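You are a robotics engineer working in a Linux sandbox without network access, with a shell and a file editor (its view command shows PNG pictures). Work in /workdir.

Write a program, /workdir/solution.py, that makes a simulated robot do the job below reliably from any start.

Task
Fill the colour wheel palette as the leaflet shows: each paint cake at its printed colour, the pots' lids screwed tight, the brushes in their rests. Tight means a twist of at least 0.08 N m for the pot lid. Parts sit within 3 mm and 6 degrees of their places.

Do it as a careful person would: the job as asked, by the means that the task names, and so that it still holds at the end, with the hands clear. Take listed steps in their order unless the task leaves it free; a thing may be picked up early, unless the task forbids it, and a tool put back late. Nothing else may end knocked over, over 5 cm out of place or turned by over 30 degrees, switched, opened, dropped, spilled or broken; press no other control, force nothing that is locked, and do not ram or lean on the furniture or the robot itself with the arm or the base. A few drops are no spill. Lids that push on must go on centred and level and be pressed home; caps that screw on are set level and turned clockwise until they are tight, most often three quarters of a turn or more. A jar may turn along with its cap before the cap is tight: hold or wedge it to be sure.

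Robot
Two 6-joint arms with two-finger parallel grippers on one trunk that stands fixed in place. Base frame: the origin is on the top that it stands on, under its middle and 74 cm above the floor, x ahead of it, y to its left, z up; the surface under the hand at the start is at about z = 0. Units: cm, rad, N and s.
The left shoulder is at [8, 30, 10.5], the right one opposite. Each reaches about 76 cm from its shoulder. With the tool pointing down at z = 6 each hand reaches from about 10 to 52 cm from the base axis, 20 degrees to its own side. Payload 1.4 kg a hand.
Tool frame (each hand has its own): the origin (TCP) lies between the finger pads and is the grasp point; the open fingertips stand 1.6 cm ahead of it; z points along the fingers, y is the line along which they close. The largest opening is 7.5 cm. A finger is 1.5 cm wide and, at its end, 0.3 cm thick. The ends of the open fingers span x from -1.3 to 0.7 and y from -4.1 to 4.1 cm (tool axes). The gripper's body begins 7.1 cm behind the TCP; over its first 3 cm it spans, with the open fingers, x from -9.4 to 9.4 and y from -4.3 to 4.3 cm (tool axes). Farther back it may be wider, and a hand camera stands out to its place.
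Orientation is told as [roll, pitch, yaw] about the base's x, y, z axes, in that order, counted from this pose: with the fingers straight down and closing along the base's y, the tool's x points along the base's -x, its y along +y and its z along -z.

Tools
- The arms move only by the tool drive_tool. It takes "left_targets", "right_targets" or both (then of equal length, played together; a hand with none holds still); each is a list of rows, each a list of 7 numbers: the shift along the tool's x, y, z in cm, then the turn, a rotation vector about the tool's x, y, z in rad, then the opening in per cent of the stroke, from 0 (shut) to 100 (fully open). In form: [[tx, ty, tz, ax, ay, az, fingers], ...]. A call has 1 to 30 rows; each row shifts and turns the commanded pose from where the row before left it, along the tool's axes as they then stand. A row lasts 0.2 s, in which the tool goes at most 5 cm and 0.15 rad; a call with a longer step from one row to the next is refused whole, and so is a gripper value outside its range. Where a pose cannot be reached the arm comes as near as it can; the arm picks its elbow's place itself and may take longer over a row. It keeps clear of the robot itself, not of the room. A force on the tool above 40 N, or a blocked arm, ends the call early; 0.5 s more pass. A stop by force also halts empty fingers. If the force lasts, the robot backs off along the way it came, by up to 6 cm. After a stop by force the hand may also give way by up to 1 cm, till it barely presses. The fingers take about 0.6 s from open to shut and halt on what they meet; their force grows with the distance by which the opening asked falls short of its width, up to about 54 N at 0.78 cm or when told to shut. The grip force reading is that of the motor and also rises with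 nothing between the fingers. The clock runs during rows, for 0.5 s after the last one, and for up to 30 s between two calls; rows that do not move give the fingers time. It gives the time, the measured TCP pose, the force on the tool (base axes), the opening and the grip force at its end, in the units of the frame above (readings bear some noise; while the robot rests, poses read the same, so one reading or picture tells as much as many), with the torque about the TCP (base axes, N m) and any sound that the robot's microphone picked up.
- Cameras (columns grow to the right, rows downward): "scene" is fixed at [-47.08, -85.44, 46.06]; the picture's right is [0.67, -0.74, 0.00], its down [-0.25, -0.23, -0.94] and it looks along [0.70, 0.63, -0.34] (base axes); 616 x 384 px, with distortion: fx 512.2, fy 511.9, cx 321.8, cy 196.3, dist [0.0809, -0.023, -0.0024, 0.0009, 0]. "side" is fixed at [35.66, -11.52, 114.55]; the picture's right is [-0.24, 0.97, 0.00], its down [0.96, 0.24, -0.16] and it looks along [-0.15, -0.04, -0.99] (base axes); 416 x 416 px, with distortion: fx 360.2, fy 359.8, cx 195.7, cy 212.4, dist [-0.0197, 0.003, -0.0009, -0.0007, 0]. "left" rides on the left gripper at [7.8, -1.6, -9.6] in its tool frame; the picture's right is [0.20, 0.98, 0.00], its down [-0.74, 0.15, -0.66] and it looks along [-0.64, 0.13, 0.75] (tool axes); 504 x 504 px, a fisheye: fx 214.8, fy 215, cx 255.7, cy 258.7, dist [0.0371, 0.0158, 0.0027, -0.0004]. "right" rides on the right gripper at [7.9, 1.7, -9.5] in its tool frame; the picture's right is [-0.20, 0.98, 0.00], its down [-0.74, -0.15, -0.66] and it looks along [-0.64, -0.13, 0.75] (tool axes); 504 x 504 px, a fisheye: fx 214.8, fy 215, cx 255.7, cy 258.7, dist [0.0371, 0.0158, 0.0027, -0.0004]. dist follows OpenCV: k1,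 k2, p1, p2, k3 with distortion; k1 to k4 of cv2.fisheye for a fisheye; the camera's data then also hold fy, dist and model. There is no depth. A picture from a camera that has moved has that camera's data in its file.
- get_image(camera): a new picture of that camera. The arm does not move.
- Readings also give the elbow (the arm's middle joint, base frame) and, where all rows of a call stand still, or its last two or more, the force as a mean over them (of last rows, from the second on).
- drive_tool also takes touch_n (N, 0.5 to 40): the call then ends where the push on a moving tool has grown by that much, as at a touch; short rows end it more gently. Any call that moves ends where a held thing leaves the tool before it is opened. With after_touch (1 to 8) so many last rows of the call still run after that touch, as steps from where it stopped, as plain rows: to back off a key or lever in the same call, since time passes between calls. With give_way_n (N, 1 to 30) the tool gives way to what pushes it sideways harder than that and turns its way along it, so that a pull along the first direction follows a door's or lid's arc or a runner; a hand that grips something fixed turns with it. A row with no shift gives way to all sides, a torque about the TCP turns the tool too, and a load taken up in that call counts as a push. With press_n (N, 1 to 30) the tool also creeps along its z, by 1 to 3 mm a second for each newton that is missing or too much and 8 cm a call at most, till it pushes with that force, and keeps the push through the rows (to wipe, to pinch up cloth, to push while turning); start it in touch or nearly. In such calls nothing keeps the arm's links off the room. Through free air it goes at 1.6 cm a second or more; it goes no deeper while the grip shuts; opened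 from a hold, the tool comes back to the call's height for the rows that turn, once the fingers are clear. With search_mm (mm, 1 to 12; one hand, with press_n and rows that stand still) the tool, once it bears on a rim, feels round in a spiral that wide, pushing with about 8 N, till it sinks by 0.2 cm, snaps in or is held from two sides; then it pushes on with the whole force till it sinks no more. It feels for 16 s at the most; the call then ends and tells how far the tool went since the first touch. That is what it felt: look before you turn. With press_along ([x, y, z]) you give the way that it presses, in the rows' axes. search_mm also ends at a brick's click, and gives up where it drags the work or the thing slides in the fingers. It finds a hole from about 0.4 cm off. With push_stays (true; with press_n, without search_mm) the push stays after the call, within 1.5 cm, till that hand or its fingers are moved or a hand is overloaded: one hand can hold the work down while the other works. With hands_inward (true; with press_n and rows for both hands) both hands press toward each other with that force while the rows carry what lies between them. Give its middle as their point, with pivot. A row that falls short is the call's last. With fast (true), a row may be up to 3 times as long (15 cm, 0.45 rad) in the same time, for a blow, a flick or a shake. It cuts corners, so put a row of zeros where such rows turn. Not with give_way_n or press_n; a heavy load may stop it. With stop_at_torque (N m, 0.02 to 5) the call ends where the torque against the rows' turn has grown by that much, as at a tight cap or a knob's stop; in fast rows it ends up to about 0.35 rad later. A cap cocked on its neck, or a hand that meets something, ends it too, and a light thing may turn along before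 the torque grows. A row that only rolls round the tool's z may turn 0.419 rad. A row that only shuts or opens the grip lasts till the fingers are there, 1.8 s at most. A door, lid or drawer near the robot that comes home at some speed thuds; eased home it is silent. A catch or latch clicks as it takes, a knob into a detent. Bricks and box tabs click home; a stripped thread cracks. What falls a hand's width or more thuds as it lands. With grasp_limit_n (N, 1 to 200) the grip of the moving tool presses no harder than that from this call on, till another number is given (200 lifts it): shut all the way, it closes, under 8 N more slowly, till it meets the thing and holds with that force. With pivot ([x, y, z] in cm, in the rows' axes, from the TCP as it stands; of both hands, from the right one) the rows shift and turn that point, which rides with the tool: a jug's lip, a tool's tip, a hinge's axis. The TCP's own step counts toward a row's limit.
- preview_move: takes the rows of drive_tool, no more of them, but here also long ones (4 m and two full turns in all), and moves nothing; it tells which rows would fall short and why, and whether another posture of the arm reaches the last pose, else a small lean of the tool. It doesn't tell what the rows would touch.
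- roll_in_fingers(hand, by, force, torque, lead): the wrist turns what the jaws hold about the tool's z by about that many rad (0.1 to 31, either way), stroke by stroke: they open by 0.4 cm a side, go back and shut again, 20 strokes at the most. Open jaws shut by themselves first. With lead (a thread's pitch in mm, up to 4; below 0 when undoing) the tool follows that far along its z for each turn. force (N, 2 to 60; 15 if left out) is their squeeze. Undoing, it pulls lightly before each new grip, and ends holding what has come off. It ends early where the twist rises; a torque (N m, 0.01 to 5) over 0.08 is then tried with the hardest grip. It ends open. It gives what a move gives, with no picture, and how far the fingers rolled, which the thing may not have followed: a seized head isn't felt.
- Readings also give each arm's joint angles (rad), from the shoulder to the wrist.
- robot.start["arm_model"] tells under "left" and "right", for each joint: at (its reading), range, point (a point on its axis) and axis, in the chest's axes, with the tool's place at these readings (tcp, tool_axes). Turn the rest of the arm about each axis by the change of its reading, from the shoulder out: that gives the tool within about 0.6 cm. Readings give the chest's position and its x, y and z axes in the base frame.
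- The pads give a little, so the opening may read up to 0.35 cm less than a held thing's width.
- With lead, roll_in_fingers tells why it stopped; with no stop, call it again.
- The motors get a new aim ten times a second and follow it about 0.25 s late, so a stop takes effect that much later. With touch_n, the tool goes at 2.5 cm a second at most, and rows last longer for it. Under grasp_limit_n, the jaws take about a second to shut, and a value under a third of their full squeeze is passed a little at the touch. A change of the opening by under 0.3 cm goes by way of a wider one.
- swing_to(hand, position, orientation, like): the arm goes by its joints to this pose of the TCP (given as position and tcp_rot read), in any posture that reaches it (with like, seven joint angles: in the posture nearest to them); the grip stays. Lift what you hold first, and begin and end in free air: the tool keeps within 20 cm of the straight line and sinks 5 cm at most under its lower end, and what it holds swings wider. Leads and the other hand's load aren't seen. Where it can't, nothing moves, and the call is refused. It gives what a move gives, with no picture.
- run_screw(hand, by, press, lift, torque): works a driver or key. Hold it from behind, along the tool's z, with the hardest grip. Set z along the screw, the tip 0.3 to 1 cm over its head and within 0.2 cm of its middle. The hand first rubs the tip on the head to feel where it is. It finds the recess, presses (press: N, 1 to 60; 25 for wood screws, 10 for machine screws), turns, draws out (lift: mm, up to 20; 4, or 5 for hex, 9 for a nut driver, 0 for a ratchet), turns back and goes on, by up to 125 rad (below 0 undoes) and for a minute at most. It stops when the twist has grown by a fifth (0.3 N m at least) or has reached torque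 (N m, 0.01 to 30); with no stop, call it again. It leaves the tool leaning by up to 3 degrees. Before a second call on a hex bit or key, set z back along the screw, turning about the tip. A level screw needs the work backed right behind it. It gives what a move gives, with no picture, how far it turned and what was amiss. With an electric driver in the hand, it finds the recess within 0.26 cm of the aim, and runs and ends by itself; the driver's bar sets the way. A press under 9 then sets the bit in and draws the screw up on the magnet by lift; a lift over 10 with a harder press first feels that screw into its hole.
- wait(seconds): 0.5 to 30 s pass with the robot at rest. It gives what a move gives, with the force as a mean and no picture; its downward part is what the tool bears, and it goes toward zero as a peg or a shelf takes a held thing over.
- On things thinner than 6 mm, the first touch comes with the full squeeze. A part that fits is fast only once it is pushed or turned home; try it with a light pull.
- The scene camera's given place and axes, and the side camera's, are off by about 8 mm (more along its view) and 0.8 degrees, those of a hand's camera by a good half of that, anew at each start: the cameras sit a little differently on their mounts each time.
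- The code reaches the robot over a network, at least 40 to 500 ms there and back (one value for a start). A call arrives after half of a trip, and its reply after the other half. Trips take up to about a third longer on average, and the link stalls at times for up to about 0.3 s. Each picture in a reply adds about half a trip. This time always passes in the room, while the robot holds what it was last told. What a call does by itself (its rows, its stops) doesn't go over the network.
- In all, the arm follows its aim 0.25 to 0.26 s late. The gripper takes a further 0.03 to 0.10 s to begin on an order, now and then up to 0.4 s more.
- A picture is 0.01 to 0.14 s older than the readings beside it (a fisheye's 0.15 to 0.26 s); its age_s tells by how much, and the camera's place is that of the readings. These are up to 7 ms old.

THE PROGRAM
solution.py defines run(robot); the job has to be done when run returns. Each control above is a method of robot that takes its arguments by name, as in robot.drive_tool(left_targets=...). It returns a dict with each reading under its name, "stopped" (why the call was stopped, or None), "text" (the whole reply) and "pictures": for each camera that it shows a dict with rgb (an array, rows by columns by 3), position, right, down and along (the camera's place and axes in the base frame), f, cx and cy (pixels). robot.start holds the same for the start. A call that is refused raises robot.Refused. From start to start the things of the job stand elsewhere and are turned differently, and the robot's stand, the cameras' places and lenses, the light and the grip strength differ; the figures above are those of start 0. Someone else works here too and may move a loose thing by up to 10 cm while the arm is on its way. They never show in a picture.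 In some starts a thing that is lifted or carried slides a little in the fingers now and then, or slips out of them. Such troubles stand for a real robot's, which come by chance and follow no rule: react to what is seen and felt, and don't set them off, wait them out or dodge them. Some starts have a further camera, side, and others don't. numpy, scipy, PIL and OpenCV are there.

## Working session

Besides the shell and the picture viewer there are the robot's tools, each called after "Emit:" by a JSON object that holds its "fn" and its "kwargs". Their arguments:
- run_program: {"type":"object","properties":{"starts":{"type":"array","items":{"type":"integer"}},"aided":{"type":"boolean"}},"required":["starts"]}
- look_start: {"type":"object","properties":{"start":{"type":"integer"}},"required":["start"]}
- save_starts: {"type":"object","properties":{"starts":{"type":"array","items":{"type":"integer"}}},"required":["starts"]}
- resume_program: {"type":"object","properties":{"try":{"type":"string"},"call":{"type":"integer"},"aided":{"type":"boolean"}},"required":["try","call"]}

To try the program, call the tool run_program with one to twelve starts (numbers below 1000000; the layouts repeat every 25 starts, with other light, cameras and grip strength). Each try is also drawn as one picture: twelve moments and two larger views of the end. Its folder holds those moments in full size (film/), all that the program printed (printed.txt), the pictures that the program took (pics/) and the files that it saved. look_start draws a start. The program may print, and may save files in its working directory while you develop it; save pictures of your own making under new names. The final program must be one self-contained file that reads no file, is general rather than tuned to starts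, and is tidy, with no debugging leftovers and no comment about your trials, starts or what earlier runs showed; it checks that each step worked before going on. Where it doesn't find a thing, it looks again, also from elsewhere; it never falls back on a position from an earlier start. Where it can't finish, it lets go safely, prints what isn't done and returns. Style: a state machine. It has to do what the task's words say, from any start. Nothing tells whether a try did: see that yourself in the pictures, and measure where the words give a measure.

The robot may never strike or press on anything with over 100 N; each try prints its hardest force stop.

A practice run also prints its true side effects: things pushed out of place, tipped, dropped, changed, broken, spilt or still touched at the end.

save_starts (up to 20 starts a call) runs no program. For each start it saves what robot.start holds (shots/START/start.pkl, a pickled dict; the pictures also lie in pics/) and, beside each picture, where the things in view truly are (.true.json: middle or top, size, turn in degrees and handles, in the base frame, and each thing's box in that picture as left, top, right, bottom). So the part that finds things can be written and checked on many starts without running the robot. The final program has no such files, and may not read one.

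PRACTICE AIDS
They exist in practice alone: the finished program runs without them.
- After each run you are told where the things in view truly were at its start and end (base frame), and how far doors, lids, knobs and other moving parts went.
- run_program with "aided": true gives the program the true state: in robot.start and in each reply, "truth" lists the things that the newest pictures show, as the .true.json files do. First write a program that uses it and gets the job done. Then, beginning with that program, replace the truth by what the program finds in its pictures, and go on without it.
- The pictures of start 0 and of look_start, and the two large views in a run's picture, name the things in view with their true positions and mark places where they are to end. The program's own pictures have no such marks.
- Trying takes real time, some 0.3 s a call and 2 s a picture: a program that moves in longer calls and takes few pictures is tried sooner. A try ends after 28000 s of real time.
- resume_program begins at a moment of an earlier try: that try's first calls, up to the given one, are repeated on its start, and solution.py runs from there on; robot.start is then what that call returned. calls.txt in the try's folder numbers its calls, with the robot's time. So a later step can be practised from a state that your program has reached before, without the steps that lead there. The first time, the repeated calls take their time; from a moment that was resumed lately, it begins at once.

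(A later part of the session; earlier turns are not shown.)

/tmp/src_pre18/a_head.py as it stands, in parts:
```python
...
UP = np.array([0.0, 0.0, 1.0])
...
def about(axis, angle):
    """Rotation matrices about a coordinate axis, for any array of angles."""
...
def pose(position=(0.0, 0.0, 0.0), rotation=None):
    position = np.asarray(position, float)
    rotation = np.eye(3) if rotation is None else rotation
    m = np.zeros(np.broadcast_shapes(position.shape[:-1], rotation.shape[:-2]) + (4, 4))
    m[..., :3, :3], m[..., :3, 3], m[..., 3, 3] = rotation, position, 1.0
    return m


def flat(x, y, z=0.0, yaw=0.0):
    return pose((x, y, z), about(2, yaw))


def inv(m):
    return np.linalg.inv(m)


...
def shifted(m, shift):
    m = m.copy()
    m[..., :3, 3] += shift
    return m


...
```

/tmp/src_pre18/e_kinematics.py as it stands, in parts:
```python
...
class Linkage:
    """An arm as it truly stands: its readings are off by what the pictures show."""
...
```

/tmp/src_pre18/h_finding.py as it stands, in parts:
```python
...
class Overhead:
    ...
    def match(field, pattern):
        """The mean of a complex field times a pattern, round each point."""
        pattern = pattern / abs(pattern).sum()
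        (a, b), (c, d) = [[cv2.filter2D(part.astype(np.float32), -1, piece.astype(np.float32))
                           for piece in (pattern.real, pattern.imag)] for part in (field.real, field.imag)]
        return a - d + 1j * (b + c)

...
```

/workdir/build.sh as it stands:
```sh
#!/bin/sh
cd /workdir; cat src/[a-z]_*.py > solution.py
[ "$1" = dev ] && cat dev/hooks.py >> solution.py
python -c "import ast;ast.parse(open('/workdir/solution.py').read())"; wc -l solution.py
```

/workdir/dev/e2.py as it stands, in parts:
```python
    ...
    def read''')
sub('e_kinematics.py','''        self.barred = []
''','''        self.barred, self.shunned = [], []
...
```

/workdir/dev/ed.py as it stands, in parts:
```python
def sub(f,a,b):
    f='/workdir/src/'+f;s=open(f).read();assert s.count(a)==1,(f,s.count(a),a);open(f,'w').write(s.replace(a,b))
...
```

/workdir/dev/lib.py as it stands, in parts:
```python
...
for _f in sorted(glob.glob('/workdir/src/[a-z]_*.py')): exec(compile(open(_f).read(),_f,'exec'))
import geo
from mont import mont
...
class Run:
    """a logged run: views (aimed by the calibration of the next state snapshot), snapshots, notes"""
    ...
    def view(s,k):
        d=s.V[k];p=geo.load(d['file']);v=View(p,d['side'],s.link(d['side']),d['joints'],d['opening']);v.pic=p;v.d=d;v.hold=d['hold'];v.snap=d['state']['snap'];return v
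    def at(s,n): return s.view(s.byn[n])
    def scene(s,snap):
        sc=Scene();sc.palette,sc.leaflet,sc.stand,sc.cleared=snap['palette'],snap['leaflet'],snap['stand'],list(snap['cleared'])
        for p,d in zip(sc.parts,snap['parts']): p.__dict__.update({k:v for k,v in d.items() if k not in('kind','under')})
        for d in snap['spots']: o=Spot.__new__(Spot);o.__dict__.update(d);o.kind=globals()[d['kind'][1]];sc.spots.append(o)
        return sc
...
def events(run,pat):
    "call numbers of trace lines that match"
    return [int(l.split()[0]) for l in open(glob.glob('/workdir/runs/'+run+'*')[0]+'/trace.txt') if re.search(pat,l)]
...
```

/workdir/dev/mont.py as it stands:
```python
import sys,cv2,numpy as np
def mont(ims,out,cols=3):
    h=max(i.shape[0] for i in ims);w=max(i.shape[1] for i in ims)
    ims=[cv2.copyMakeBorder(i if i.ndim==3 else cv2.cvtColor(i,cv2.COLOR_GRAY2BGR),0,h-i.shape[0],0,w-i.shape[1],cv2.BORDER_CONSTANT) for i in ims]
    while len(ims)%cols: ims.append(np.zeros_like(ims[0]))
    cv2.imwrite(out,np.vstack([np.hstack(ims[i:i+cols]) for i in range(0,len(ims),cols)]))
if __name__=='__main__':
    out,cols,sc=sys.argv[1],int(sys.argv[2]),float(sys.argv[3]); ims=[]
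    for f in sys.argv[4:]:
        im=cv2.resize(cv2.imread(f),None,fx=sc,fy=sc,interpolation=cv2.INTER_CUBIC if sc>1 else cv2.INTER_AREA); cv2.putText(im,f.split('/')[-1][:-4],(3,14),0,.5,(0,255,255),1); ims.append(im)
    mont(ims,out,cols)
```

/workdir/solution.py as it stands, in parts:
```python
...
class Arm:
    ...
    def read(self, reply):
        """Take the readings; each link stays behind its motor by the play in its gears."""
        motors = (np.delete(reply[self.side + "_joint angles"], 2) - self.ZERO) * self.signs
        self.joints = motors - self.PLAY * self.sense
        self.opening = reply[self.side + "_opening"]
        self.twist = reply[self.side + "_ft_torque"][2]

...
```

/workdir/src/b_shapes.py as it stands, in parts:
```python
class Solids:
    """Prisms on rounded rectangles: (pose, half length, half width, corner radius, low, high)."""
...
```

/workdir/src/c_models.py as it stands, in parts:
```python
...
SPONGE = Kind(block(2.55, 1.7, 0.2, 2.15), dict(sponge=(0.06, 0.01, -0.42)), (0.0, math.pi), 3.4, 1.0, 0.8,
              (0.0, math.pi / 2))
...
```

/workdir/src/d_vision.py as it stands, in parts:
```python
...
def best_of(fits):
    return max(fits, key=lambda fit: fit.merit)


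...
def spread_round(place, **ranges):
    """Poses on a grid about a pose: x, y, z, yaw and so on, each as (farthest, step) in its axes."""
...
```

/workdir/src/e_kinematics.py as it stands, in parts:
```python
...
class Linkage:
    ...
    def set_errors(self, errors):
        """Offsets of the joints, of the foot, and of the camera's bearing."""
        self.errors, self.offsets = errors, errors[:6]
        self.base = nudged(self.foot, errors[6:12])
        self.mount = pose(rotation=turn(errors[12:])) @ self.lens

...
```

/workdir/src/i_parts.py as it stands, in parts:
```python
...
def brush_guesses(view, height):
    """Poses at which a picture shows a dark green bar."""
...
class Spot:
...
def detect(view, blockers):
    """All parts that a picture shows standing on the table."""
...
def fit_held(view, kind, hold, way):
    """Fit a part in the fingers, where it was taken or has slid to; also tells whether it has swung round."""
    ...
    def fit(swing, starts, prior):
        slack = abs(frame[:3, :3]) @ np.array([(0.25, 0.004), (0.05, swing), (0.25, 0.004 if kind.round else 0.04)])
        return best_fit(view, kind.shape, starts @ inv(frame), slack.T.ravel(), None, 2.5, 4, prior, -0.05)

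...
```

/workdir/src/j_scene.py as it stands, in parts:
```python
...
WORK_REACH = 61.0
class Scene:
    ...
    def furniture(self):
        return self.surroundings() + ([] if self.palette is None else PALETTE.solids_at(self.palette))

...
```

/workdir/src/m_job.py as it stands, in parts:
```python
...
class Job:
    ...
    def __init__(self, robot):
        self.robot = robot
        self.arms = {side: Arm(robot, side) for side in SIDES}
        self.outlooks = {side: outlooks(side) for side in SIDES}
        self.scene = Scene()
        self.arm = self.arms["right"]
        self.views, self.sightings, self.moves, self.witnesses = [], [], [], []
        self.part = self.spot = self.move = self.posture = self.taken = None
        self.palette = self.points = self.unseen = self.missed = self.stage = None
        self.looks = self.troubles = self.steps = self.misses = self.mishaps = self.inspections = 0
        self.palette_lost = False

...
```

```bash
cd /workdir && cat src/i_parts.py src/i_z_fallen.py; sed -n 278,298p src/m_job.py
```

```text
# ------------------------------------------------------------------ finding the parts

def edge_field(above):
    """The direction of the edges in an overhead picture, as doubled angles, at most 1 long."""
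    level = np.log(above.rgb + 15)
    across, along = [cv2.Sobel(level, cv2.CV_32F, 1 - k, k) / 8 for k in (0, 1)]
    field = ((across + 1j * along) ** 2).sum(-1)
    return field / (cv2.dilate(abs(field), np.ones((3, 3))) + 0.001) * above.shown


def outline_guesses(view, kind, floor):
    """Poses at which a picture shows the outline of a part's top."""
    above = Overhead(view, floor + kind.height, 0.22)
    lines = kind.shape.lines[kind.shape.lines[:, 0, 2] > kind.height - 0.1]
    if kind is POT:
        lines = lines[norm(lines[:, 0, :2]) < 1.5]
    points, normals = lines[:, 0] @ (1, 1j, 0), lines[:, 2] @ (1, 1j, 0)
    field, offsets = edge_field(above), above.offsets(abs(points).max() + 0.4)
    yaws = np.radians(np.arange(0, 180, 12)) if kind is SPONGE else np.zeros(1)
    scores = []
    for spin in np.exp(1j * yaws):
        near = np.exp(-(abs(offsets[..., None] - spin * points) / 0.16) ** 2)
        scores.append(above.match(field, (near * np.conj(spin * normals) ** 2).sum(-1)).real)
    best = np.argmax(scores, 0)
    return [flat(*above.points[at][:2], floor, yaws[best[at]]) for at in above.peaks(np.max(scores, 0), 0.35, 1.5, 30)]


def brush_guesses(view, height):
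    """Poses at which a picture shows a dark green bar."""
    above = Overhead(view, height, 0.18)
    red, green, blue = np.moveaxis(np.log(above.rgb + 12), -1, 0)
    field = np.clip(green - 0.75 * red - 0.25 * blue, -0.2, 0.3) * above.shown
    offsets, yaws, scores = above.offsets(6.5), np.radians(np.arange(0, 180, 5)), []
    for spin in np.exp(-1j * yaws):
        along, across = abs((offsets * spin).real), abs((offsets * spin).imag)
        sides = [above.match(field, (along < 6) * ((across < 0.35) * 1.0 - (abs((offsets * spin).imag - s) < 0.35))).real
                 for s in (1.15, -1.15)]
        scores.append(np.minimum(*sides))
    best = np.argmax(scores, 0)
    return [flat(*above.points[at][:2], height, yaws[best[at]]) for at in above.peaks(np.max(scores, 0), 0.03, 1.4, 6)]


def brush_colours(view, places, blockers, xs, offsets):
    """For like poses of a brush: how green and how red some lines along its axis are, and which bits are in sight."""
    middle = places[len(places) // 2]
    across = unit(np.cross((1, 0, 0), carry(inv(middle), view.eye)))
    lines = np.outer(xs, (1, 0, 0)) + np.array(offsets)[:, None, None] * across
    shown = view.shows(carry(middle, lines), 0.05).all(0)
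    if blockers is not None:
        shown &= ~blockers.hide(view.eye, carry(middle, lines[0]))
    colours = np.log(view.colours(view.pixels(np.array([carry(places, line) for line in lines]))) + 12)
    return colours @ (-0.75, 1, -0.25), colours @ (1, -1, 0), shown


def brush_bands(view, place, blockers, xs):
    """Along a brush: running sums of how much each bit looks like its green handle and its red-brown bristles."""
    green, red, shown = brush_colours(view, place[None], blockers, xs, (0.0, 0.15, -0.15, 0.9, -0.9))
    own, beside = green[:3, 0].mean(0), green[3:, 0].max(0)
    handle = np.median(np.r_[own[shown & (own > beside + 0.1)], beside.min()])
    bands = np.array([(own - beside) / np.maximum(0.45 * (handle - beside), 0.06),
                      (red[:3, 0].mean(0) - red[3:, 0].mean(0)) / 0.07])
    nearness = np.sqrt(norm(view.eye - place[:3, 3]) / norm(view.eye - carry(place, np.outer(xs, (1, 0, 0)))))
    return np.cumsum(np.clip(2.5 * (bands - 1), -1, 1) * shown * nearness, 1) * (xs[1] - xs[0])


def along_brush(views, place, blockers, farthest, loyalty=0.0):
    """Slide a brush along its axis, either way round, till its colours suit the pictures.

    Gives its pose, its score and its lead over the other way round; loyalty is the start that the given way has.
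    """
    xs, shifts, ways = np.arange(-18, 18.01, 0.1), np.arange(-farthest, farthest + 0.01, 0.05), np.array([[1], [-1]])
    scores = -0.3 * abs(shifts) / farthest - loyalty * (ways < 0)
    for view in np.atleast_1d(views):
        eye = carry(inv(place), view.eye)
        green, red = brush_bands(view, place, blockers, xs)
        tail, collar, root, tip = [shifts + ways * x + radius * (shifts + ways * x - eye[0]) / norm(eye[1:]) - 0.05
                                   for x, radius in BRUSH_BANDS]
        scores += ways * (np.interp(collar, xs, green) - np.interp(tail, xs, green))
        scores += ways * (np.interp(tip, xs, red) - np.interp(root, xs, red))
    way, shift = np.unravel_index(scores.argmax(), scores.shape)
    return place @ flat(shifts[shift], 0, 0, way * math.pi), scores.max(), np.ptp(scores.max(1))


def fit_brush(view, place, blockers, rough):
    """Fit a brush; one that is seen for the first time has to show which end is which."""
    starts = spread_round(place, y=(0.4 if rough else 1.0, 0.1), yaw=(0.08, 0.01))
    green, _, shown = brush_colours(view, starts, blockers, np.arange(-12, 12.1, 0.4), (0.0, 0.3, -0.3, 0.75, -0.75))
    axis = starts[(np.clip(green[:3].mean(0) - green[3:].max(0) - 0.05, 0.0, 0.5) @ shown).argmax()]
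    start, score, lead = along_brush(view, axis, blockers, *((7.0, 0.0) if rough else (4.5, 1.3)))
    if score < (6.0 if rough else 3.0) or rough and lead < 1.0:
        return Fit(place)
    return fit_shape(view, BRUSH.shape, start, [0.03, 0.4, 0.3, 0.001, 0.01, 0.08], blockers, 4.0)


def refit(view, kind, place, blockers, rough=False):
    """Fit a part that rests at about the given pose."""
    if kind is BRUSH:
        return fit_brush(view, place, blockers, rough)
    if rough:
        starts = spread_round(place, x=(0.6, 0.3), y=(0.6, 0.3), yaw=(0.8, 0.1)) if kind is POT else place[None]
    else:
        starts = spread_round(place, x=(1.2, 0.2), y=(1.2, 0.2), z=(0.6, 0.6))
    slack = [0.5, 0.5, 0.3 if rough else 0.5, 0.01, 0.01, 0.001 if kind.round else 0.2]
    return best_fit(view, kind.shape, starts, slack, blockers, 4.0, 2 if rough else 3)


def against_table(colours, table):
    """Colours as logs against the table's: brightness, red over green, blue over green."""
    red, green, blue = np.moveaxis(np.log((colours + 8) / (table + 8)), -1, 0)
    return np.stack([(red + green + blue) / 3, red - green, blue - green], -1)


def colour_of(view, kind, place, blockers):
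    """A part's colour against that of the table round it, or None."""
    if kind is BRUSH:
        face = np.outer(np.linspace(-6, 4.5, 22), (1, 0, 0))
    else:
        radii, height = ((1.9, 2.05), 3.6) if kind is POT else ((0.4, 0.8, 1.15), kind.height)
        face = np.concatenate([outline(r, r, r)[0] for r in radii]) + height * UP
    aside = np.array([5.5, 7.0] if kind is BRUSH else [2.0, 3.0, 4.5]) + kind.width / 2
    ground = np.concatenate([outline(r, r, r, 0.8)[0] for r in aside]) + place[:3, 3] * (1, 1, 0)
    ground = view.colours(view.pixels(ground[view.shows(ground, 0.4) & ~blockers.hide(view.eye, ground, 0.3)]))
    wood = (ground[:, :2] + 8 > (1.08, 1.05) * (ground[:, 1:] + 8)).all(1)
    face = carry(place, face)
    face = view.colours(view.pixels(face[view.shows(face)]))
    if len(face) < 8 or wood.sum() < max(8, 0.35 * len(wood)):
        return None
    return against_table(np.median(face, 0), np.median(ground[wood], 0))


class Spot:
    """A loose part that was seen somewhere; a fallen one may lie in any way, also on the palette."""

    def __init__(self, kind, place, colour, coarse, fallen=False):
        self.kind, self.place, self.colour, self.coarse = kind, place, colour, coarse
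        self.weight, self.trust, self.fallen, self.fumbles = coarse ** -2, 1.0, fallen, 0

    @property
    def middle(self):
        return carry(self.place, self.kind.middle)

    @property
    def astray(self):
        """Whether it has to be set down level on the table before it is taken to its place."""
        lies_level = self.kind is BRUSH and min(abs(self.place[2, 3] - z) for z in (BRUSH.floor, REST_HEIGHT)) < 0.01
        return self.fallen and not lies_level

    def solids(self):
        return self.kind.shape.solids_at(self.place)

    def overlaps(self, other):
        """Whether two sightings are too near each other to be two things."""
        return Solids(self.solids()).gap(other.middle[None])[0] < (1.3 if self.kind is other.kind is BRUSH else 0.4)

    def unlike(self, name):
        hue = 0.11 if self.kind is LID else 0.075
        return norm((self.colour - self.kind.colours[name]) / (0.2 if self.kind is CAKE else 0.3, hue, hue))

    def merge(self, other):
        if other.coarse < 1.4 * self.coarse:
            self.place, self.coarse = other.place, other.coarse
        self.colour = np.average([self.colour, other.colour], 0, [self.weight, other.weight])
        self.weight, self.trust = self.weight + other.weight, min(self.trust + 1, 2.5)


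def detect(view, blockers):
    """All parts that a picture shows standing on the table."""
    guesses = [(kind, place) for kind in (CAKE, LID, POT, DISH, SPONGE) for place in outline_guesses(view, kind, 0.0)]
    guesses += [(BRUSH, place) for place in brush_guesses(view, STAND_HEIGHT)]
    found, spots = [], []
    for kind, place in guesses:
        middle = carry(place, kind.middle)[None]
        colour = colour_of(view, kind, place, blockers)
        if colour is None or blockers.gap(middle)[0] < 1.0 or blockers.hide(view.eye, middle + 0.8 * UP)[0]:
            continue
        spot = Spot(kind, place, colour, grain(view.eye, middle[0]))
        if min(map(spot.unlike, kind.colours)) < 3.6:
            fit = refit(view, kind, place, blockers, True)
            if fit.share > 0.62 and fit.count > 24:
                spot.place = level(fit.place, place[2, 3])
                found.append((fit.share + 0.2 * (kind is POT), spot))
    for _, spot in sorted(found, key=lambda item: -item[0]):
        taken = Solids([item for other in spots for item in other.solids()])
        top = spot.place[:3, 3] + spot.kind.height * UP
        if taken.gap(spot.middle[None])[0] > 0.8 and not taken.hide(view.eye, top[None], -0.2)[0]:
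            spots.append(spot)
    return spots


def fit_held(view, kind, hold, way):
    """Fit a part in the fingers, where it was taken or has slid to; also tells whether it has swung round."""
    frame, taken = flat(0, 0, 0, way), view.tool @ hold

    def fit(swing, starts, prior):
        slack = abs(frame[:3, :3]) @ np.array([(0.25, 0.004), (0.05, swing), (0.25, 0.004 if kind.round else 0.04)])
        return best_fit(view, kind.shape, starts @ inv(frame), slack.T.ravel(), None, 2.5, 4, prior, -0.05)

    kept = fit(0.06 if kind is BRUSH else 0.02, spread_round(taken @ frame, x=(0.9, 0.12), z=(0.6, 0.2)), taken)
    if kind is BRUSH and kept.share > 0.45:
        place, score, _ = along_brush(view, kept.place, None, 4.5, 1.5)
        kept.place = place if score > 2.0 else kept.place
    if kept.share > 0.8:
        return kept, False
    middle = pose(kind.middle)
    swung = best_of(fit(0.06, spread_round(taken @ frame @ middle @ pose(rotation=about(1, swing)), x=(1.0, 0.2),
                                           z=(0.8, 0.2)) @ inv(middle), None) for swing in (-0.6, -0.4, -0.2, 0.2, 0.4, 0.6))
    return (swung, True) if swung.merit > kept.merit + 0.12 and swung.count > 1.15 * kept.count + 3 else (kept, False)


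def fit_seated(views, kind, seat, blockers):
    """Fit a part that is taken to sit in its place, with no more than its play there."""
    slack = [0.03 if kind is BRUSH else 0.1, 0.1, 0.12 if kind is LID else 0.05, 0.005, 0.005, 0.02]
    if kind is BRUSH:
        seat, score, _ = along_brush(views, seat, blockers, 4.5, 1.3)
        if score < 2.0 * len(views):
            return Fit(seat)
    starts = spread_round(seat, x=(2 * slack[0], 0.2 if kind is BRUSH else 0.1), y=(0.2, 0.1))
    return best_fit(views, kind.shape, starts, slack, blockers, 2.5, 2, seat)


def fit_fallen(views, kind, starts, blockers, keep=3, lean=0.15):
    """Fit a part that may lie in any way."""
    upright = abs(starts[0, 2, :3])
    slack = np.r_[0.55 - 0.15 * upright, np.maximum(0.15 * upright, lean) * (1, 1, 0.01 if kind.round else 1)]
    slack = [0.1, 0.5, 0.4, 0.001, 0.08, 0.08] if kind is BRUSH else slack
    return best_fit(views, kind.shape, starts, slack, blockers, 4.0, keep)


def fit_askew(views, kind, seat, blockers):
    """Fit a part that has caught on the rim of its place."""
    middle = pose(kind.middle)
    leans = [(0.0, 0.0)] + [(tilt * math.cos(way), tilt * math.sin(way))
                            for tilt in (0.17, 0.36) for way in np.arange(8) * math.pi / 4]
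    if kind is BRUSH:
        leans = [(0.0, tilt) for tilt in (-0.1, 0.0, 0.1)]
    around = spread_round(seat @ middle @ flat(0, 0, 0.5), x=(1.2, 0.2), y=(1.2, 0.2))
    return best_of(fit_fallen(views, kind, around @ pose(rotation=turn((*lean, 0.0))) @ inv(middle), blockers, 1)
                   for lean in leans)


# ------------------------------------------------------------------ finding a part that fell

PAN_COLOUR = (0.4, -0.13, 0.2)


def likeness(colours, own):
    """How well colours pass for a part's own, in light or shade."""
    own = np.asarray(own)
    depth = np.clip(colours[..., 1:] @ own[1:] / (own[1:] @ own[1:]), 0.7, 1.3)
    hue = norm(colours[..., 1:] - depth[..., None] * own[1:]) / (0.09 + 0.14 * norm(own[1:]))
    shade = np.maximum(abs(colours[..., 0] - own[0] + 0.2) - 0.5, 0) / 0.25
    return np.exp(-0.5 * (hue ** 2 + shade ** 2))


def skin_of(kind):
    """Points all over a part, with their normals and whether they belong to a cake's pan."""
    _, a, b, corner, low, high = kind.shape.solids[0]
    ring, normals = outline(a, b, corner, 0.7)
    rows = [(point * size + z * UP, way * UP, kind is CAKE and way < 0)
            for z, way in ((low, -1), (high, 1)) for size in (0.35, 0.75) for point in ring[::2]]
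    rows += [(point + share * high * UP, normal, False) for point, normal in zip(ring, normals) for share in (0.48, 0.8)]
    return [np.array(column) for column in zip(*rows)]


def attitudes(kind, leaning):
    """The ways in which a part can lie on the table, or also lean on something, with how unlikely each is."""
    if kind.round:
        tilts = (0, 90, 180) + (20, 42, 66, 115, 140, 160) * leaning
        return [(about(2, yaw) @ about(1, math.radians(tilt)), tilt % 90 > 0) for tilt in tilts
                for yaw in np.radians(np.arange(0, 360, 15 if tilt == 90 else 30) if tilt % 180 else [0])]
    rests = [(np.eye(3), 180), (about(0, math.pi / 2), 180), (about(1, math.pi / 2), 180)]
    if kind is POT:
        rests = [(np.eye(3), 90), (about(1, math.pi), 90), (about(1, math.pi / 2), 360)]
    leans = [np.eye(3)] + [about(axis, angle) for axis in (0, 1) for angle in (-0.4, 0.4)] * leaning
    return [(about(2, yaw) @ lean @ rest, k > 0) for rest, period in rests for k, lean in enumerate(leans)
            for yaw in np.radians(np.arange(0, period, 30 if k else 15))]


class Hunt:
    """The search of one picture for a part that may lie in any way, on the table or on the palette."""

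    def __init__(self, view, kind, colour, ground, blockers):
        self.view, self.kind, self.colour, self.ground, self.blockers = view, kind, colour, ground, blockers
        self.above, self.skin = Overhead(view, 1.2, 0.2), skin_of(kind)
        self.body = np.concatenate([carry(frame, outline(a, b, corner, 0.5)[0] + z * UP)
                                    for frame, a, b, corner, *ends in kind.shape.solids for z in ends])
        points = self.above.points[::8, ::8][self.above.shown[::8, ::8]] * (1, 1, 0)
        points = points[~ground.hide(view.eye, points, 0.5) & ~blockers.hide(view.eye, points, 0.5)]
        self.table = np.median(view.colours(view.pixels(points)), 0) if len(points) > 10 else None

    def suspects(self, near):
        """What the picture shows that may be the part, the likeliest first."""
        if self.table is None:
            return []
        if self.kind is BRUSH:
            found = [BrushSuspect(self, place) for height in (0.5, 2.2) for place in brush_guesses(self.view, height)
                     if self.blockers.gap(place[None, :3, 3])[0] > 0.0]
            return sorted(found, key=lambda suspect: -suspect.score)
        colours = against_table(self.above.rgb, self.table)
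        field = likeness(colours, self.colour)
        if self.kind is CAKE:
            on_table = self.ground.gap(self.above.points, 1.0) > 0.5
            field = np.maximum(field, 0.6 * likeness(colours, PAN_COLOUR) * on_table)
        field, size = (field * self.above.shown).astype(np.float32), self.kind.width / Overhead.STEP
        score = cv2.GaussianBlur(field, (0, 0), 0.22 * size) - cv2.GaussianBlur(field, (0, 0), 0.75 * size)
        peaks = self.above.peaks(score, 0.08, 2.0, 60)
        points = np.array([self.above.points[at] for at in peaks]).reshape(-1, 3)
        taken = self.blockers.hide(self.view.eye, points, -0.3) | (self.blockers.gap(points) < 0.3)
        promise = np.array([score[at] for at in peaks]) * np.exp(-norm(points - near) / 20) * np.where(taken, 0.3, 1.0)
        return sorted((Suspect(self, points[k]) for k in np.argsort(-promise)[:4]), key=lambda suspect: -suspect.score)

    def alike(self, places, points, weights, colour):
        """For like poses: how much some points of the part look like a colour."""
        sample = carry(places[len(places) // 2], points)
        weights = weights * self.view.shows(sample) * ~self.blockers.hide(self.view.eye, sample)
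        colours = against_table(self.view.colours(self.view.pixels(carry(places, points))), self.table)
        return likeness(colours, colour) @ weights, weights.sum()

    def coat(self, places):
        """For like poses: how well the part's colour fills its outline and ends there."""
        points, normals, pan = self.skin
        eye = carry(inv(places[len(places) // 2]), self.view.eye)
        facing = np.maximum((unit(eye - points) * normals).sum(1) - 0.15, 0)
        own, painted = self.alike(places, points, facing * ~pan, self.colour)
        pale, bare = self.alike(places, points[pan], facing[pan], PAN_COLOUR) if pan.any() else (0.0, 0.0)
        sight = unit(eye - self.kind.middle)
        across = np.linalg.svd(sight[None])[2][1:]
        outward = about(2, np.arange(20) * math.pi / 10)[:, :2, 0] @ across
        rim = self.body[(outward @ self.body.T).argmax(1)] + 0.45 * outward
        spill, around = self.alike(places, rim, np.ones(len(rim)), self.colour)
        return (own - 0.3 * (bare - pale)) / (painted + 1.5) - 1.2 * spill / (around + 2)

    def lay(self, point, rotations):
        """For each attitude: the part's likeliest pose near the line of sight through a point, and its score."""
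        view, kind = self.view, self.kind
        sight = (view.eye - point) / (view.eye - point)[2]
        line = point + (np.arange(8.0, 0.0, -0.1) - point[2])[:, None] * sight
        floor = np.max((line[:, 2] - 1.15) * (self.ground.gap(line - 0.9 * UP) < 0), initial=0.0)
        reach = (0.55 * kind.width, 0.09 * kind.width)
        grid, places, scores = spread_round(np.eye(4), x=reach, y=reach)[:, :3, 3], [], []
        for rotation in rotations:
            middle = rotation @ kind.middle
            height = floor + middle[2] - (self.body @ rotation[2]).min()
            tries = pose(point + (height - point[2]) * sight - middle + grid, rotation)
            step, shown, _ = edge_steps(view, kind.shape, tries, self.blockers)
            score = (step * shown).sum(1) / (shown.sum(1) + 10) + 0.6 * self.coat(tries)
            places.append(tries[score.argmax()])
            scores.append(score.max())
        return np.array(places), np.array(scores)

    def refine(self, place, leans):
        fit = fit_fallen(self.view, self.kind, place[None], self.blockers, 1, 0.15 if leans else 0.03)
        return fit.place, fit.evidence / (14 * self.kind.width) + 0.6 * self.coat(fit.place[None])[0]


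class Suspect:
    """A patch that may be a fallen part, with what the pictures so far say of the way it lies."""

    def __init__(self, hunt, point):
        crowded = bool(hunt.ground.gap(point[None])[0] < hunt.kind.width / 2 + 1.2)
        self.rotations, self.leans = map(np.array, zip(*attitudes(hunt.kind, crowded)))
        self.sights = []
        self.add(hunt, point)

    def add(self, hunt, point):
        self.sights.append((hunt, *hunt.lay(point, self.rotations)))
        rough = np.mean([scores for _, _, scores in self.sights], 0) - 0.04 * self.leans
        found = []
        for k in np.argsort(-rough)[:8]:
            places, scores = zip(*[seen.refine(laid[k], self.leans[k]) for seen, laid, _ in self.sights])
            found.append((np.mean(scores) - 0.06 * self.leans[k], places[-1]))
        self.score, self.place = max(found, key=lambda item: item[0])


class BrushSuspect:
    """A green bar that may be a fallen brush; pictures from several sides tell how high it lies."""

    def __init__(self, hunt, place):
        fit = fit_brush(hunt.view, place, hunt.blockers, True)
        self.views, self.place, self.score = [hunt.view], fit.place, fit.share

    def add(self, hunt, point):
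        self.views.append(hunt.view)
        sight = unit(self.views[0].eye - point)
        starts = spread_round(self.place, y=(0.3, 0.15), pitch=(0.15, 0.05), yaw=(0.15, 0.025))
        starts = np.concatenate([shifted(starts, way * sight) for way in np.arange(-2.1, 2.2, 0.3)])
        fit = fit_fallen(self.views, BRUSH, starts, hunt.blockers)
        self.place, self.score = fit.place, fit.share

    def at_home(self, place):
        off = (place - self.scene.palette @ self.part.seat)[:2, 3]
        return norm(off) < 1.0 and (self.part.kind is BRUSH or tilt_of(place) < 0.3)

    def take_note(self, place):
        """A lost part is found: in its own place, standing on the table, or lying in some other way."""
        scene, part, kind = self.scene, self.part, self.part.kind
        spot = Spot(kind, place, np.array(kind.colours[part.name]), 0.05, True)
        others = scene.whereabouts().values()
        scene.spots = [other for other in scene.spots if other in others or not other.overlaps(spot)]
        part.lost, seat, home = None, scene.palette @ part.seat, self.at_home(place)
        if home and kind is not LID:
            fit, askew, _ = self.examine(part)
            part.seated = askew is None and fit.merit > SURE_MERIT
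            if part.seated:
                return self.choose_part
        elif place[2, 3] < kind.floor + 0.45 and (kind is BRUSH or tilt_of(place) < 0.13):
            spot.place, spot.fallen = level(place, kind.floor), kind is BRUSH
        scene.spots.append(spot)
        if home and part.turned:
```

```bash
cd /workdir && awk 'length>120{print FILENAME":"FNR": "$0}' src/*.py; ./build.sh; python - <<'E'
import ast,re,collections
src=open('/workdir/solution.py').read();t=ast.parse(src)
names=[n.name for n in ast.walk(t) if isinstance(n,(ast.FunctionDef,ast.ClassDef))]+[x.id for n in t.body if isinstance(n,ast.Assign) for y in n.targets for x in ast.walk(y) if isinstance(x,ast.Name)]
names+= [n.attr for n in ast.walk(t) if isinstance(n,ast.Attribute) and isinstance(n.ctx,ast.Store)]
print([n for n in set(names) if len(re.findall(r'\b%s\b'%n,src))<2])
loads={n.attr for n in ast.walk(t) if isinstance(n,ast.Attribute) and isinstance(n.ctx,ast.Load)}
print({n.attr for n in ast.walk(t) if isinstance(n,ast.Attribute) and isinstance(n.ctx,ast.Store)}-loads)
for f in ast.walk(t):
    if isinstance(f,ast.FunctionDef):
        st={n.id for n in ast.walk(f) if isinstance(n,ast.Name) and isinstance(n.ctx,ast.Store)}|{a.arg for a in f.args.args}
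        ld={n.id for n in ast.walk(f) if isinstance(n,ast.Name) and isinstance(n.ctx,ast.Load)}
        if st-ld-{'_','self'}: print(f.name,st-ld-{'_','self'})
E
```

```text
src/d_vision.py:112:     contrast = here / (colour[:, 5:-5].mean(2) / 2 + colour.mean((1, 2))[:, None] / 2 + 20) * (1.7 - 0.7 * (inside - outside))
src/i_parts.py:38:         sides = [above.match(field, (along < 6) * ((across < 0.35) * 1.0 - (abs((offsets * spin).imag - s) < 0.35))).real
src/i_parts.py:208:                                            z=(0.8, 0.2)) @ inv(middle), None) for swing in (-0.6, -0.4, -0.2, 0.2, 0.4, 0.6))
src/i_z_fallen.py:23:     rows += [(point + share * high * UP, normal, False) for point, normal in zip(ring, normals) for share in (0.48, 0.8)]
src/j_scene.py:27:             items += [(self.palette @ flat(side * (WORK_REACH + 25.0), 0), 20.0, 150.0, 0.0, 0.0, 30.0) for side in (1, -1)]
src/j_scene.py:80:                            for k, spot in enumerate(self.spots)] for part in parts]).reshape(len(parts), len(self.spots))
src/k_plans.py:78:             costs = np.mean([np.roll(costs, k, 1) for k in (0, 0, 0, 1, 2, 3, 4, 5, 6)], 0) + 8 * self.pitches[:, None] ** 2
src/m_job.py:412:             self.palette = shifted(self.scene.palette, (move.source - self.scene.palette @ self.part.seat)[:3, 3] * (1, 1, 0))
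src/m_job.py:421:             tool = self.scene.palette @ self.part.seat @ move.turn @ inv(arm.hold) if move.final else move.goal @ move.grip
2717 solution.py
[]
{'errors'}
```

```bash
cd /workdir/dev && python - <<'E'
from ed import *
sub('d_vision.py',"""    contrast = here / (colour[:, 5:-5].mean(2) / 2 + colour.mean((1, 2))[:, None] / 2 + 20) * (1.7 - 0.7 * (inside - outside))
""","""    light = colour[:, 5:-5].mean(2) / 2 + colour.mean((1, 2))[:, None] / 2 + 20
    contrast = here / light * (1.7 - 0.7 * (inside - outside))
""")
sub('i_parts.py',"""        along, across = abs((offsets * spin).real), abs((offsets * spin).imag)
        sides = [above.match(field, (along < 6) * ((across < 0.35) * 1.0 - (abs((offsets * spin).imag - s) < 0.35))).real
                 for s in (1.15, -1.15)]
        scores.append(np.minimum(*sides))
""","""        along, across = (offsets * spin).real, (offsets * spin).imag
        bar, *sides = [(abs(along) < 6) * (abs(across - aside) < 0.35) * 1.0 for aside in (0.0, 1.15, -1.15)]
        scores.append(np.minimum(*[above.match(field, bar - side).real for side in sides]))
""")
sub('i_parts.py',"""    swung = best_of(fit(0.06, spread_round(taken @ frame @ middle @ pose(rotation=about(1, swing)), x=(1.0, 0.2),
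                                           z=(0.8, 0.2)) @ inv(middle), None) for swing in (-0.6, -0.4, -0.2, 0.2, 0.4, 0.6))
""","""    swings = taken @ frame @ middle @ pose(rotation=about(1, (-0.6, -0.4, -0.2, 0.2, 0.4, 0.6)))
    swung = best_of(fit(0.06, spread_round(swing, x=(1.0, 0.2), z=(0.8, 0.2)) @ inv(middle), None) for swing in swings)
""")
sub('i_z_fallen.py',"""    rows += [(point + share * high * UP, normal, False) for point, normal in zip(ring, normals) for share in (0.48, 0.8)]
""","""    rows += [(point + share * high * UP, normal, False)
             for point, normal in zip(ring, normals) for share in (0.48, 0.8)]
""")
sub('j_scene.py',"""            items += [(self.palette @ flat(side * (WORK_REACH + 25.0), 0), 20.0, 150.0, 0.0, 0.0, 30.0) for side in (1, -1)]
""","""            items += [(self.palette @ flat(side * (WORK_REACH + 25.0), 0), 20.0, 150.0, 0.0, 0.0, 30.0)
                      for side in (1, -1)]
""")
sub('j_scene.py',"""                           for k, spot in enumerate(self.spots)] for part in parts]).reshape(len(parts), len(self.spots))
""","""                           for k, spot in enumerate(self.spots)] for part in parts])
        costs = costs.reshape(len(parts), len(self.spots))
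""")
sub('k_plans.py',"""            costs = np.mean([np.roll(costs, k, 1) for k in (0, 0, 0, 1, 2, 3, 4, 5, 6)], 0) + 8 * self.pitches[:, None] ** 2
""","""            costs = np.mean([np.roll(costs, k, 1) for k in (0, 0, 0, 1, 2, 3, 4, 5, 6)], 0)
            costs += 8 * self.pitches[:, None] ** 2
""")
sub('m_job.py',"""            self.palette = shifted(self.scene.palette, (move.source - self.scene.palette @ self.part.seat)[:3, 3] * (1, 1, 0))
""","""            off = (move.source - self.scene.palette @ self.part.seat)[:3, 3]
            self.palette = shifted(self.scene.palette, off * (1, 1, 0))
""")
sub('m_job.py',"""            tool = self.scene.palette @ self.part.seat @ move.turn @ inv(arm.hold) if move.final else move.goal @ move.grip
""","""            seat = self.scene.palette @ self.part.seat
            tool = seat @ move.turn @ inv(arm.hold) if move.final else move.goal @ move.grip
""")
sub('e_kinematics.py',"self.errors, self.offsets = errors, errors[:6]","self.offsets = errors[:6]")
sub('m_job.py',"""        self.looks = self.troubles""","""        self.looks = self.troubles""")
E
cat > keep.py <<'E'


_se=Linkage.set_errors
def _set(self,e): self.errors=e;_se(self,e)
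Linkage.set_errors=_set
E
cat keep.py hooks.py > h && mv h hooks.py
sed -i "s#^import geo#exec(open('/workdir/dev/keep.py').read())\nimport geo#" lib.py
cd ..; awk 'length>120{print FILENAME":"FNR}' src/*.py; ./build.sh dev; cd dev; head -30 mock.py | cut -c1-160; time python mock.py 2 20 2>&1 | tail -12
```

```text
2810 solution.py
import lib
from lib import *
import p1,copy,io,contextlib
from multiprocessing import Pool
class Mock:
    class Refused(Exception): pass
    def __init__(s):
        s.start=p1.R.start;s.K={k:Linkage(k) for k in SIDES};s.cmd={k:reading_pose(s.start,k) for k in SIDES};s.q={k:s.K[k].joints(s.cmd[k]) for k in SIDES};s.o
    def drive_tool(s,**kw):
        side='left' if 'left_targets' in kw else 'right';rows=kw[side+'_targets'];assert 1<=len(rows)<=30
        for r in rows:
            assert norm(np.array(r[:3]))<=5 and norm(np.array(r[3:6]))<=.15 and np.isfinite(r).all(),r
            s.cmd[side]=nudged(s.cmd[side],np.array(r[:6]));a=s.K[side].joints(s.cmd[side]);assert s.K[side].room(a)>-.01,a
            d=Arm.FRICTION*.9+Arm.SCATTER*s.rng.normal(size=6)*.8+.002;s.q[side]=np.clip(s.q[side],a-d,a+d)
            s.op[side]=r[6]*.075 if r[6]>0 else getattr(s.job.move,"width",.1)-.1
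        s.t+=.2*len(rows)+.75;s.n+=1
        T=s.K[side].tool(s.q[side]);e=Rotation.from_matrix(T[:3,:3]@TOOL_DOWN).as_euler('xyz')
        return {'stopped':None,'text':'',side+'_ft_torque':[0,0,s.tw(rows)],side+'_joint angles':np.insert(s.q[side]*np.where([1,0,0,0,1,1],SIDES[side],1)+(0,0,
    def swing_to(s,hand,position,orientation,like):
        s.cmd[hand]=pose(position,Rotation.from_euler('xyz',orientation).as_matrix()@TOOL_DOWN);return s.drive_tool(**{hand+'_targets':s.job.arms[hand].still()}
    def preview_move(s,**kw): assert 1<=len(list(kw.values())[0])<=30;return {'text':'ok'}
    def tw(s,rows):
        a=s.job.arm
        if a.kind is LID and a.fingers==0 and norm((a.tool@a.hold-s.job.scene.palette@s.job.part.seat)[:3,3])<.6: s.tot=getattr(s,'tot',0)+sum(r[5] for r in row
        elif a.kind is None: s.tot=0
        return .4 if getattr(s,'tot',0)>9.4 else 0
    def get_image(s,camera): s.pics+=1;return s.start
lib.refit=lambda v,k,p,*a,**kw:Fit(p,1,100)
lib.fit_shape=lambda v,s,p,*a,**kw:Fit(p,1,200)
lib.follow_palette=lambda v,p,*a,**kw:Fit(p,1,200)
20 cpu 44 sim 1182 calls 485 pics 175 the palette is filled | 
2 cpu 97 sim 1363 calls 577 pics 198 not done: brush | 
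real	1m37.902s
user	2m24.584s
sys	0m2.139s
```

```bash
cd /workdir/dev && ls ../runs/021_start302 | head -20; cat > t82.py <<'E'
from lib import *
import importlib.util,os
R=Run('021_start302')
old=glob.glob('/workdir/runs/021_start302/*.py')
O={}
if old: exec(open(old[0]).read(),O)
n=events('021_start302','grasp')[0]
for v in [R.view(k) for k in range(3,22,3)]:
    a=brush_guesses(v,1.5);print(len(a),O and np.allclose(a,O['brush_guesses'](v,1.5)),len(detect(v,Solids(R.scene(R.states[-1]['snap']).furniture()))),end='; ')
for n in (417,437):
    v=R.at(n);h=v.hold@flat(0,0,0,0)@pose(rotation=about(0,.45));f,s=fit_held(v,SPONGE,h,math.pi/2);print(f.share,s,O and np.allclose(f.place,O['fit_held'](v,O['SPONGE'],h,math.pi/2)[0].place))
E
python t82.py
```

```text
calls.txt
film
film.png
log.pkl
pics
printed.txt
solution.py
trace.txt
6 True 2; 0 True 0; 3 True 1; 0 True 2; 2 True 5; 0 True 7; 2 True 6; 0.632743355832485 False True
0.5951327367795052 False True
```

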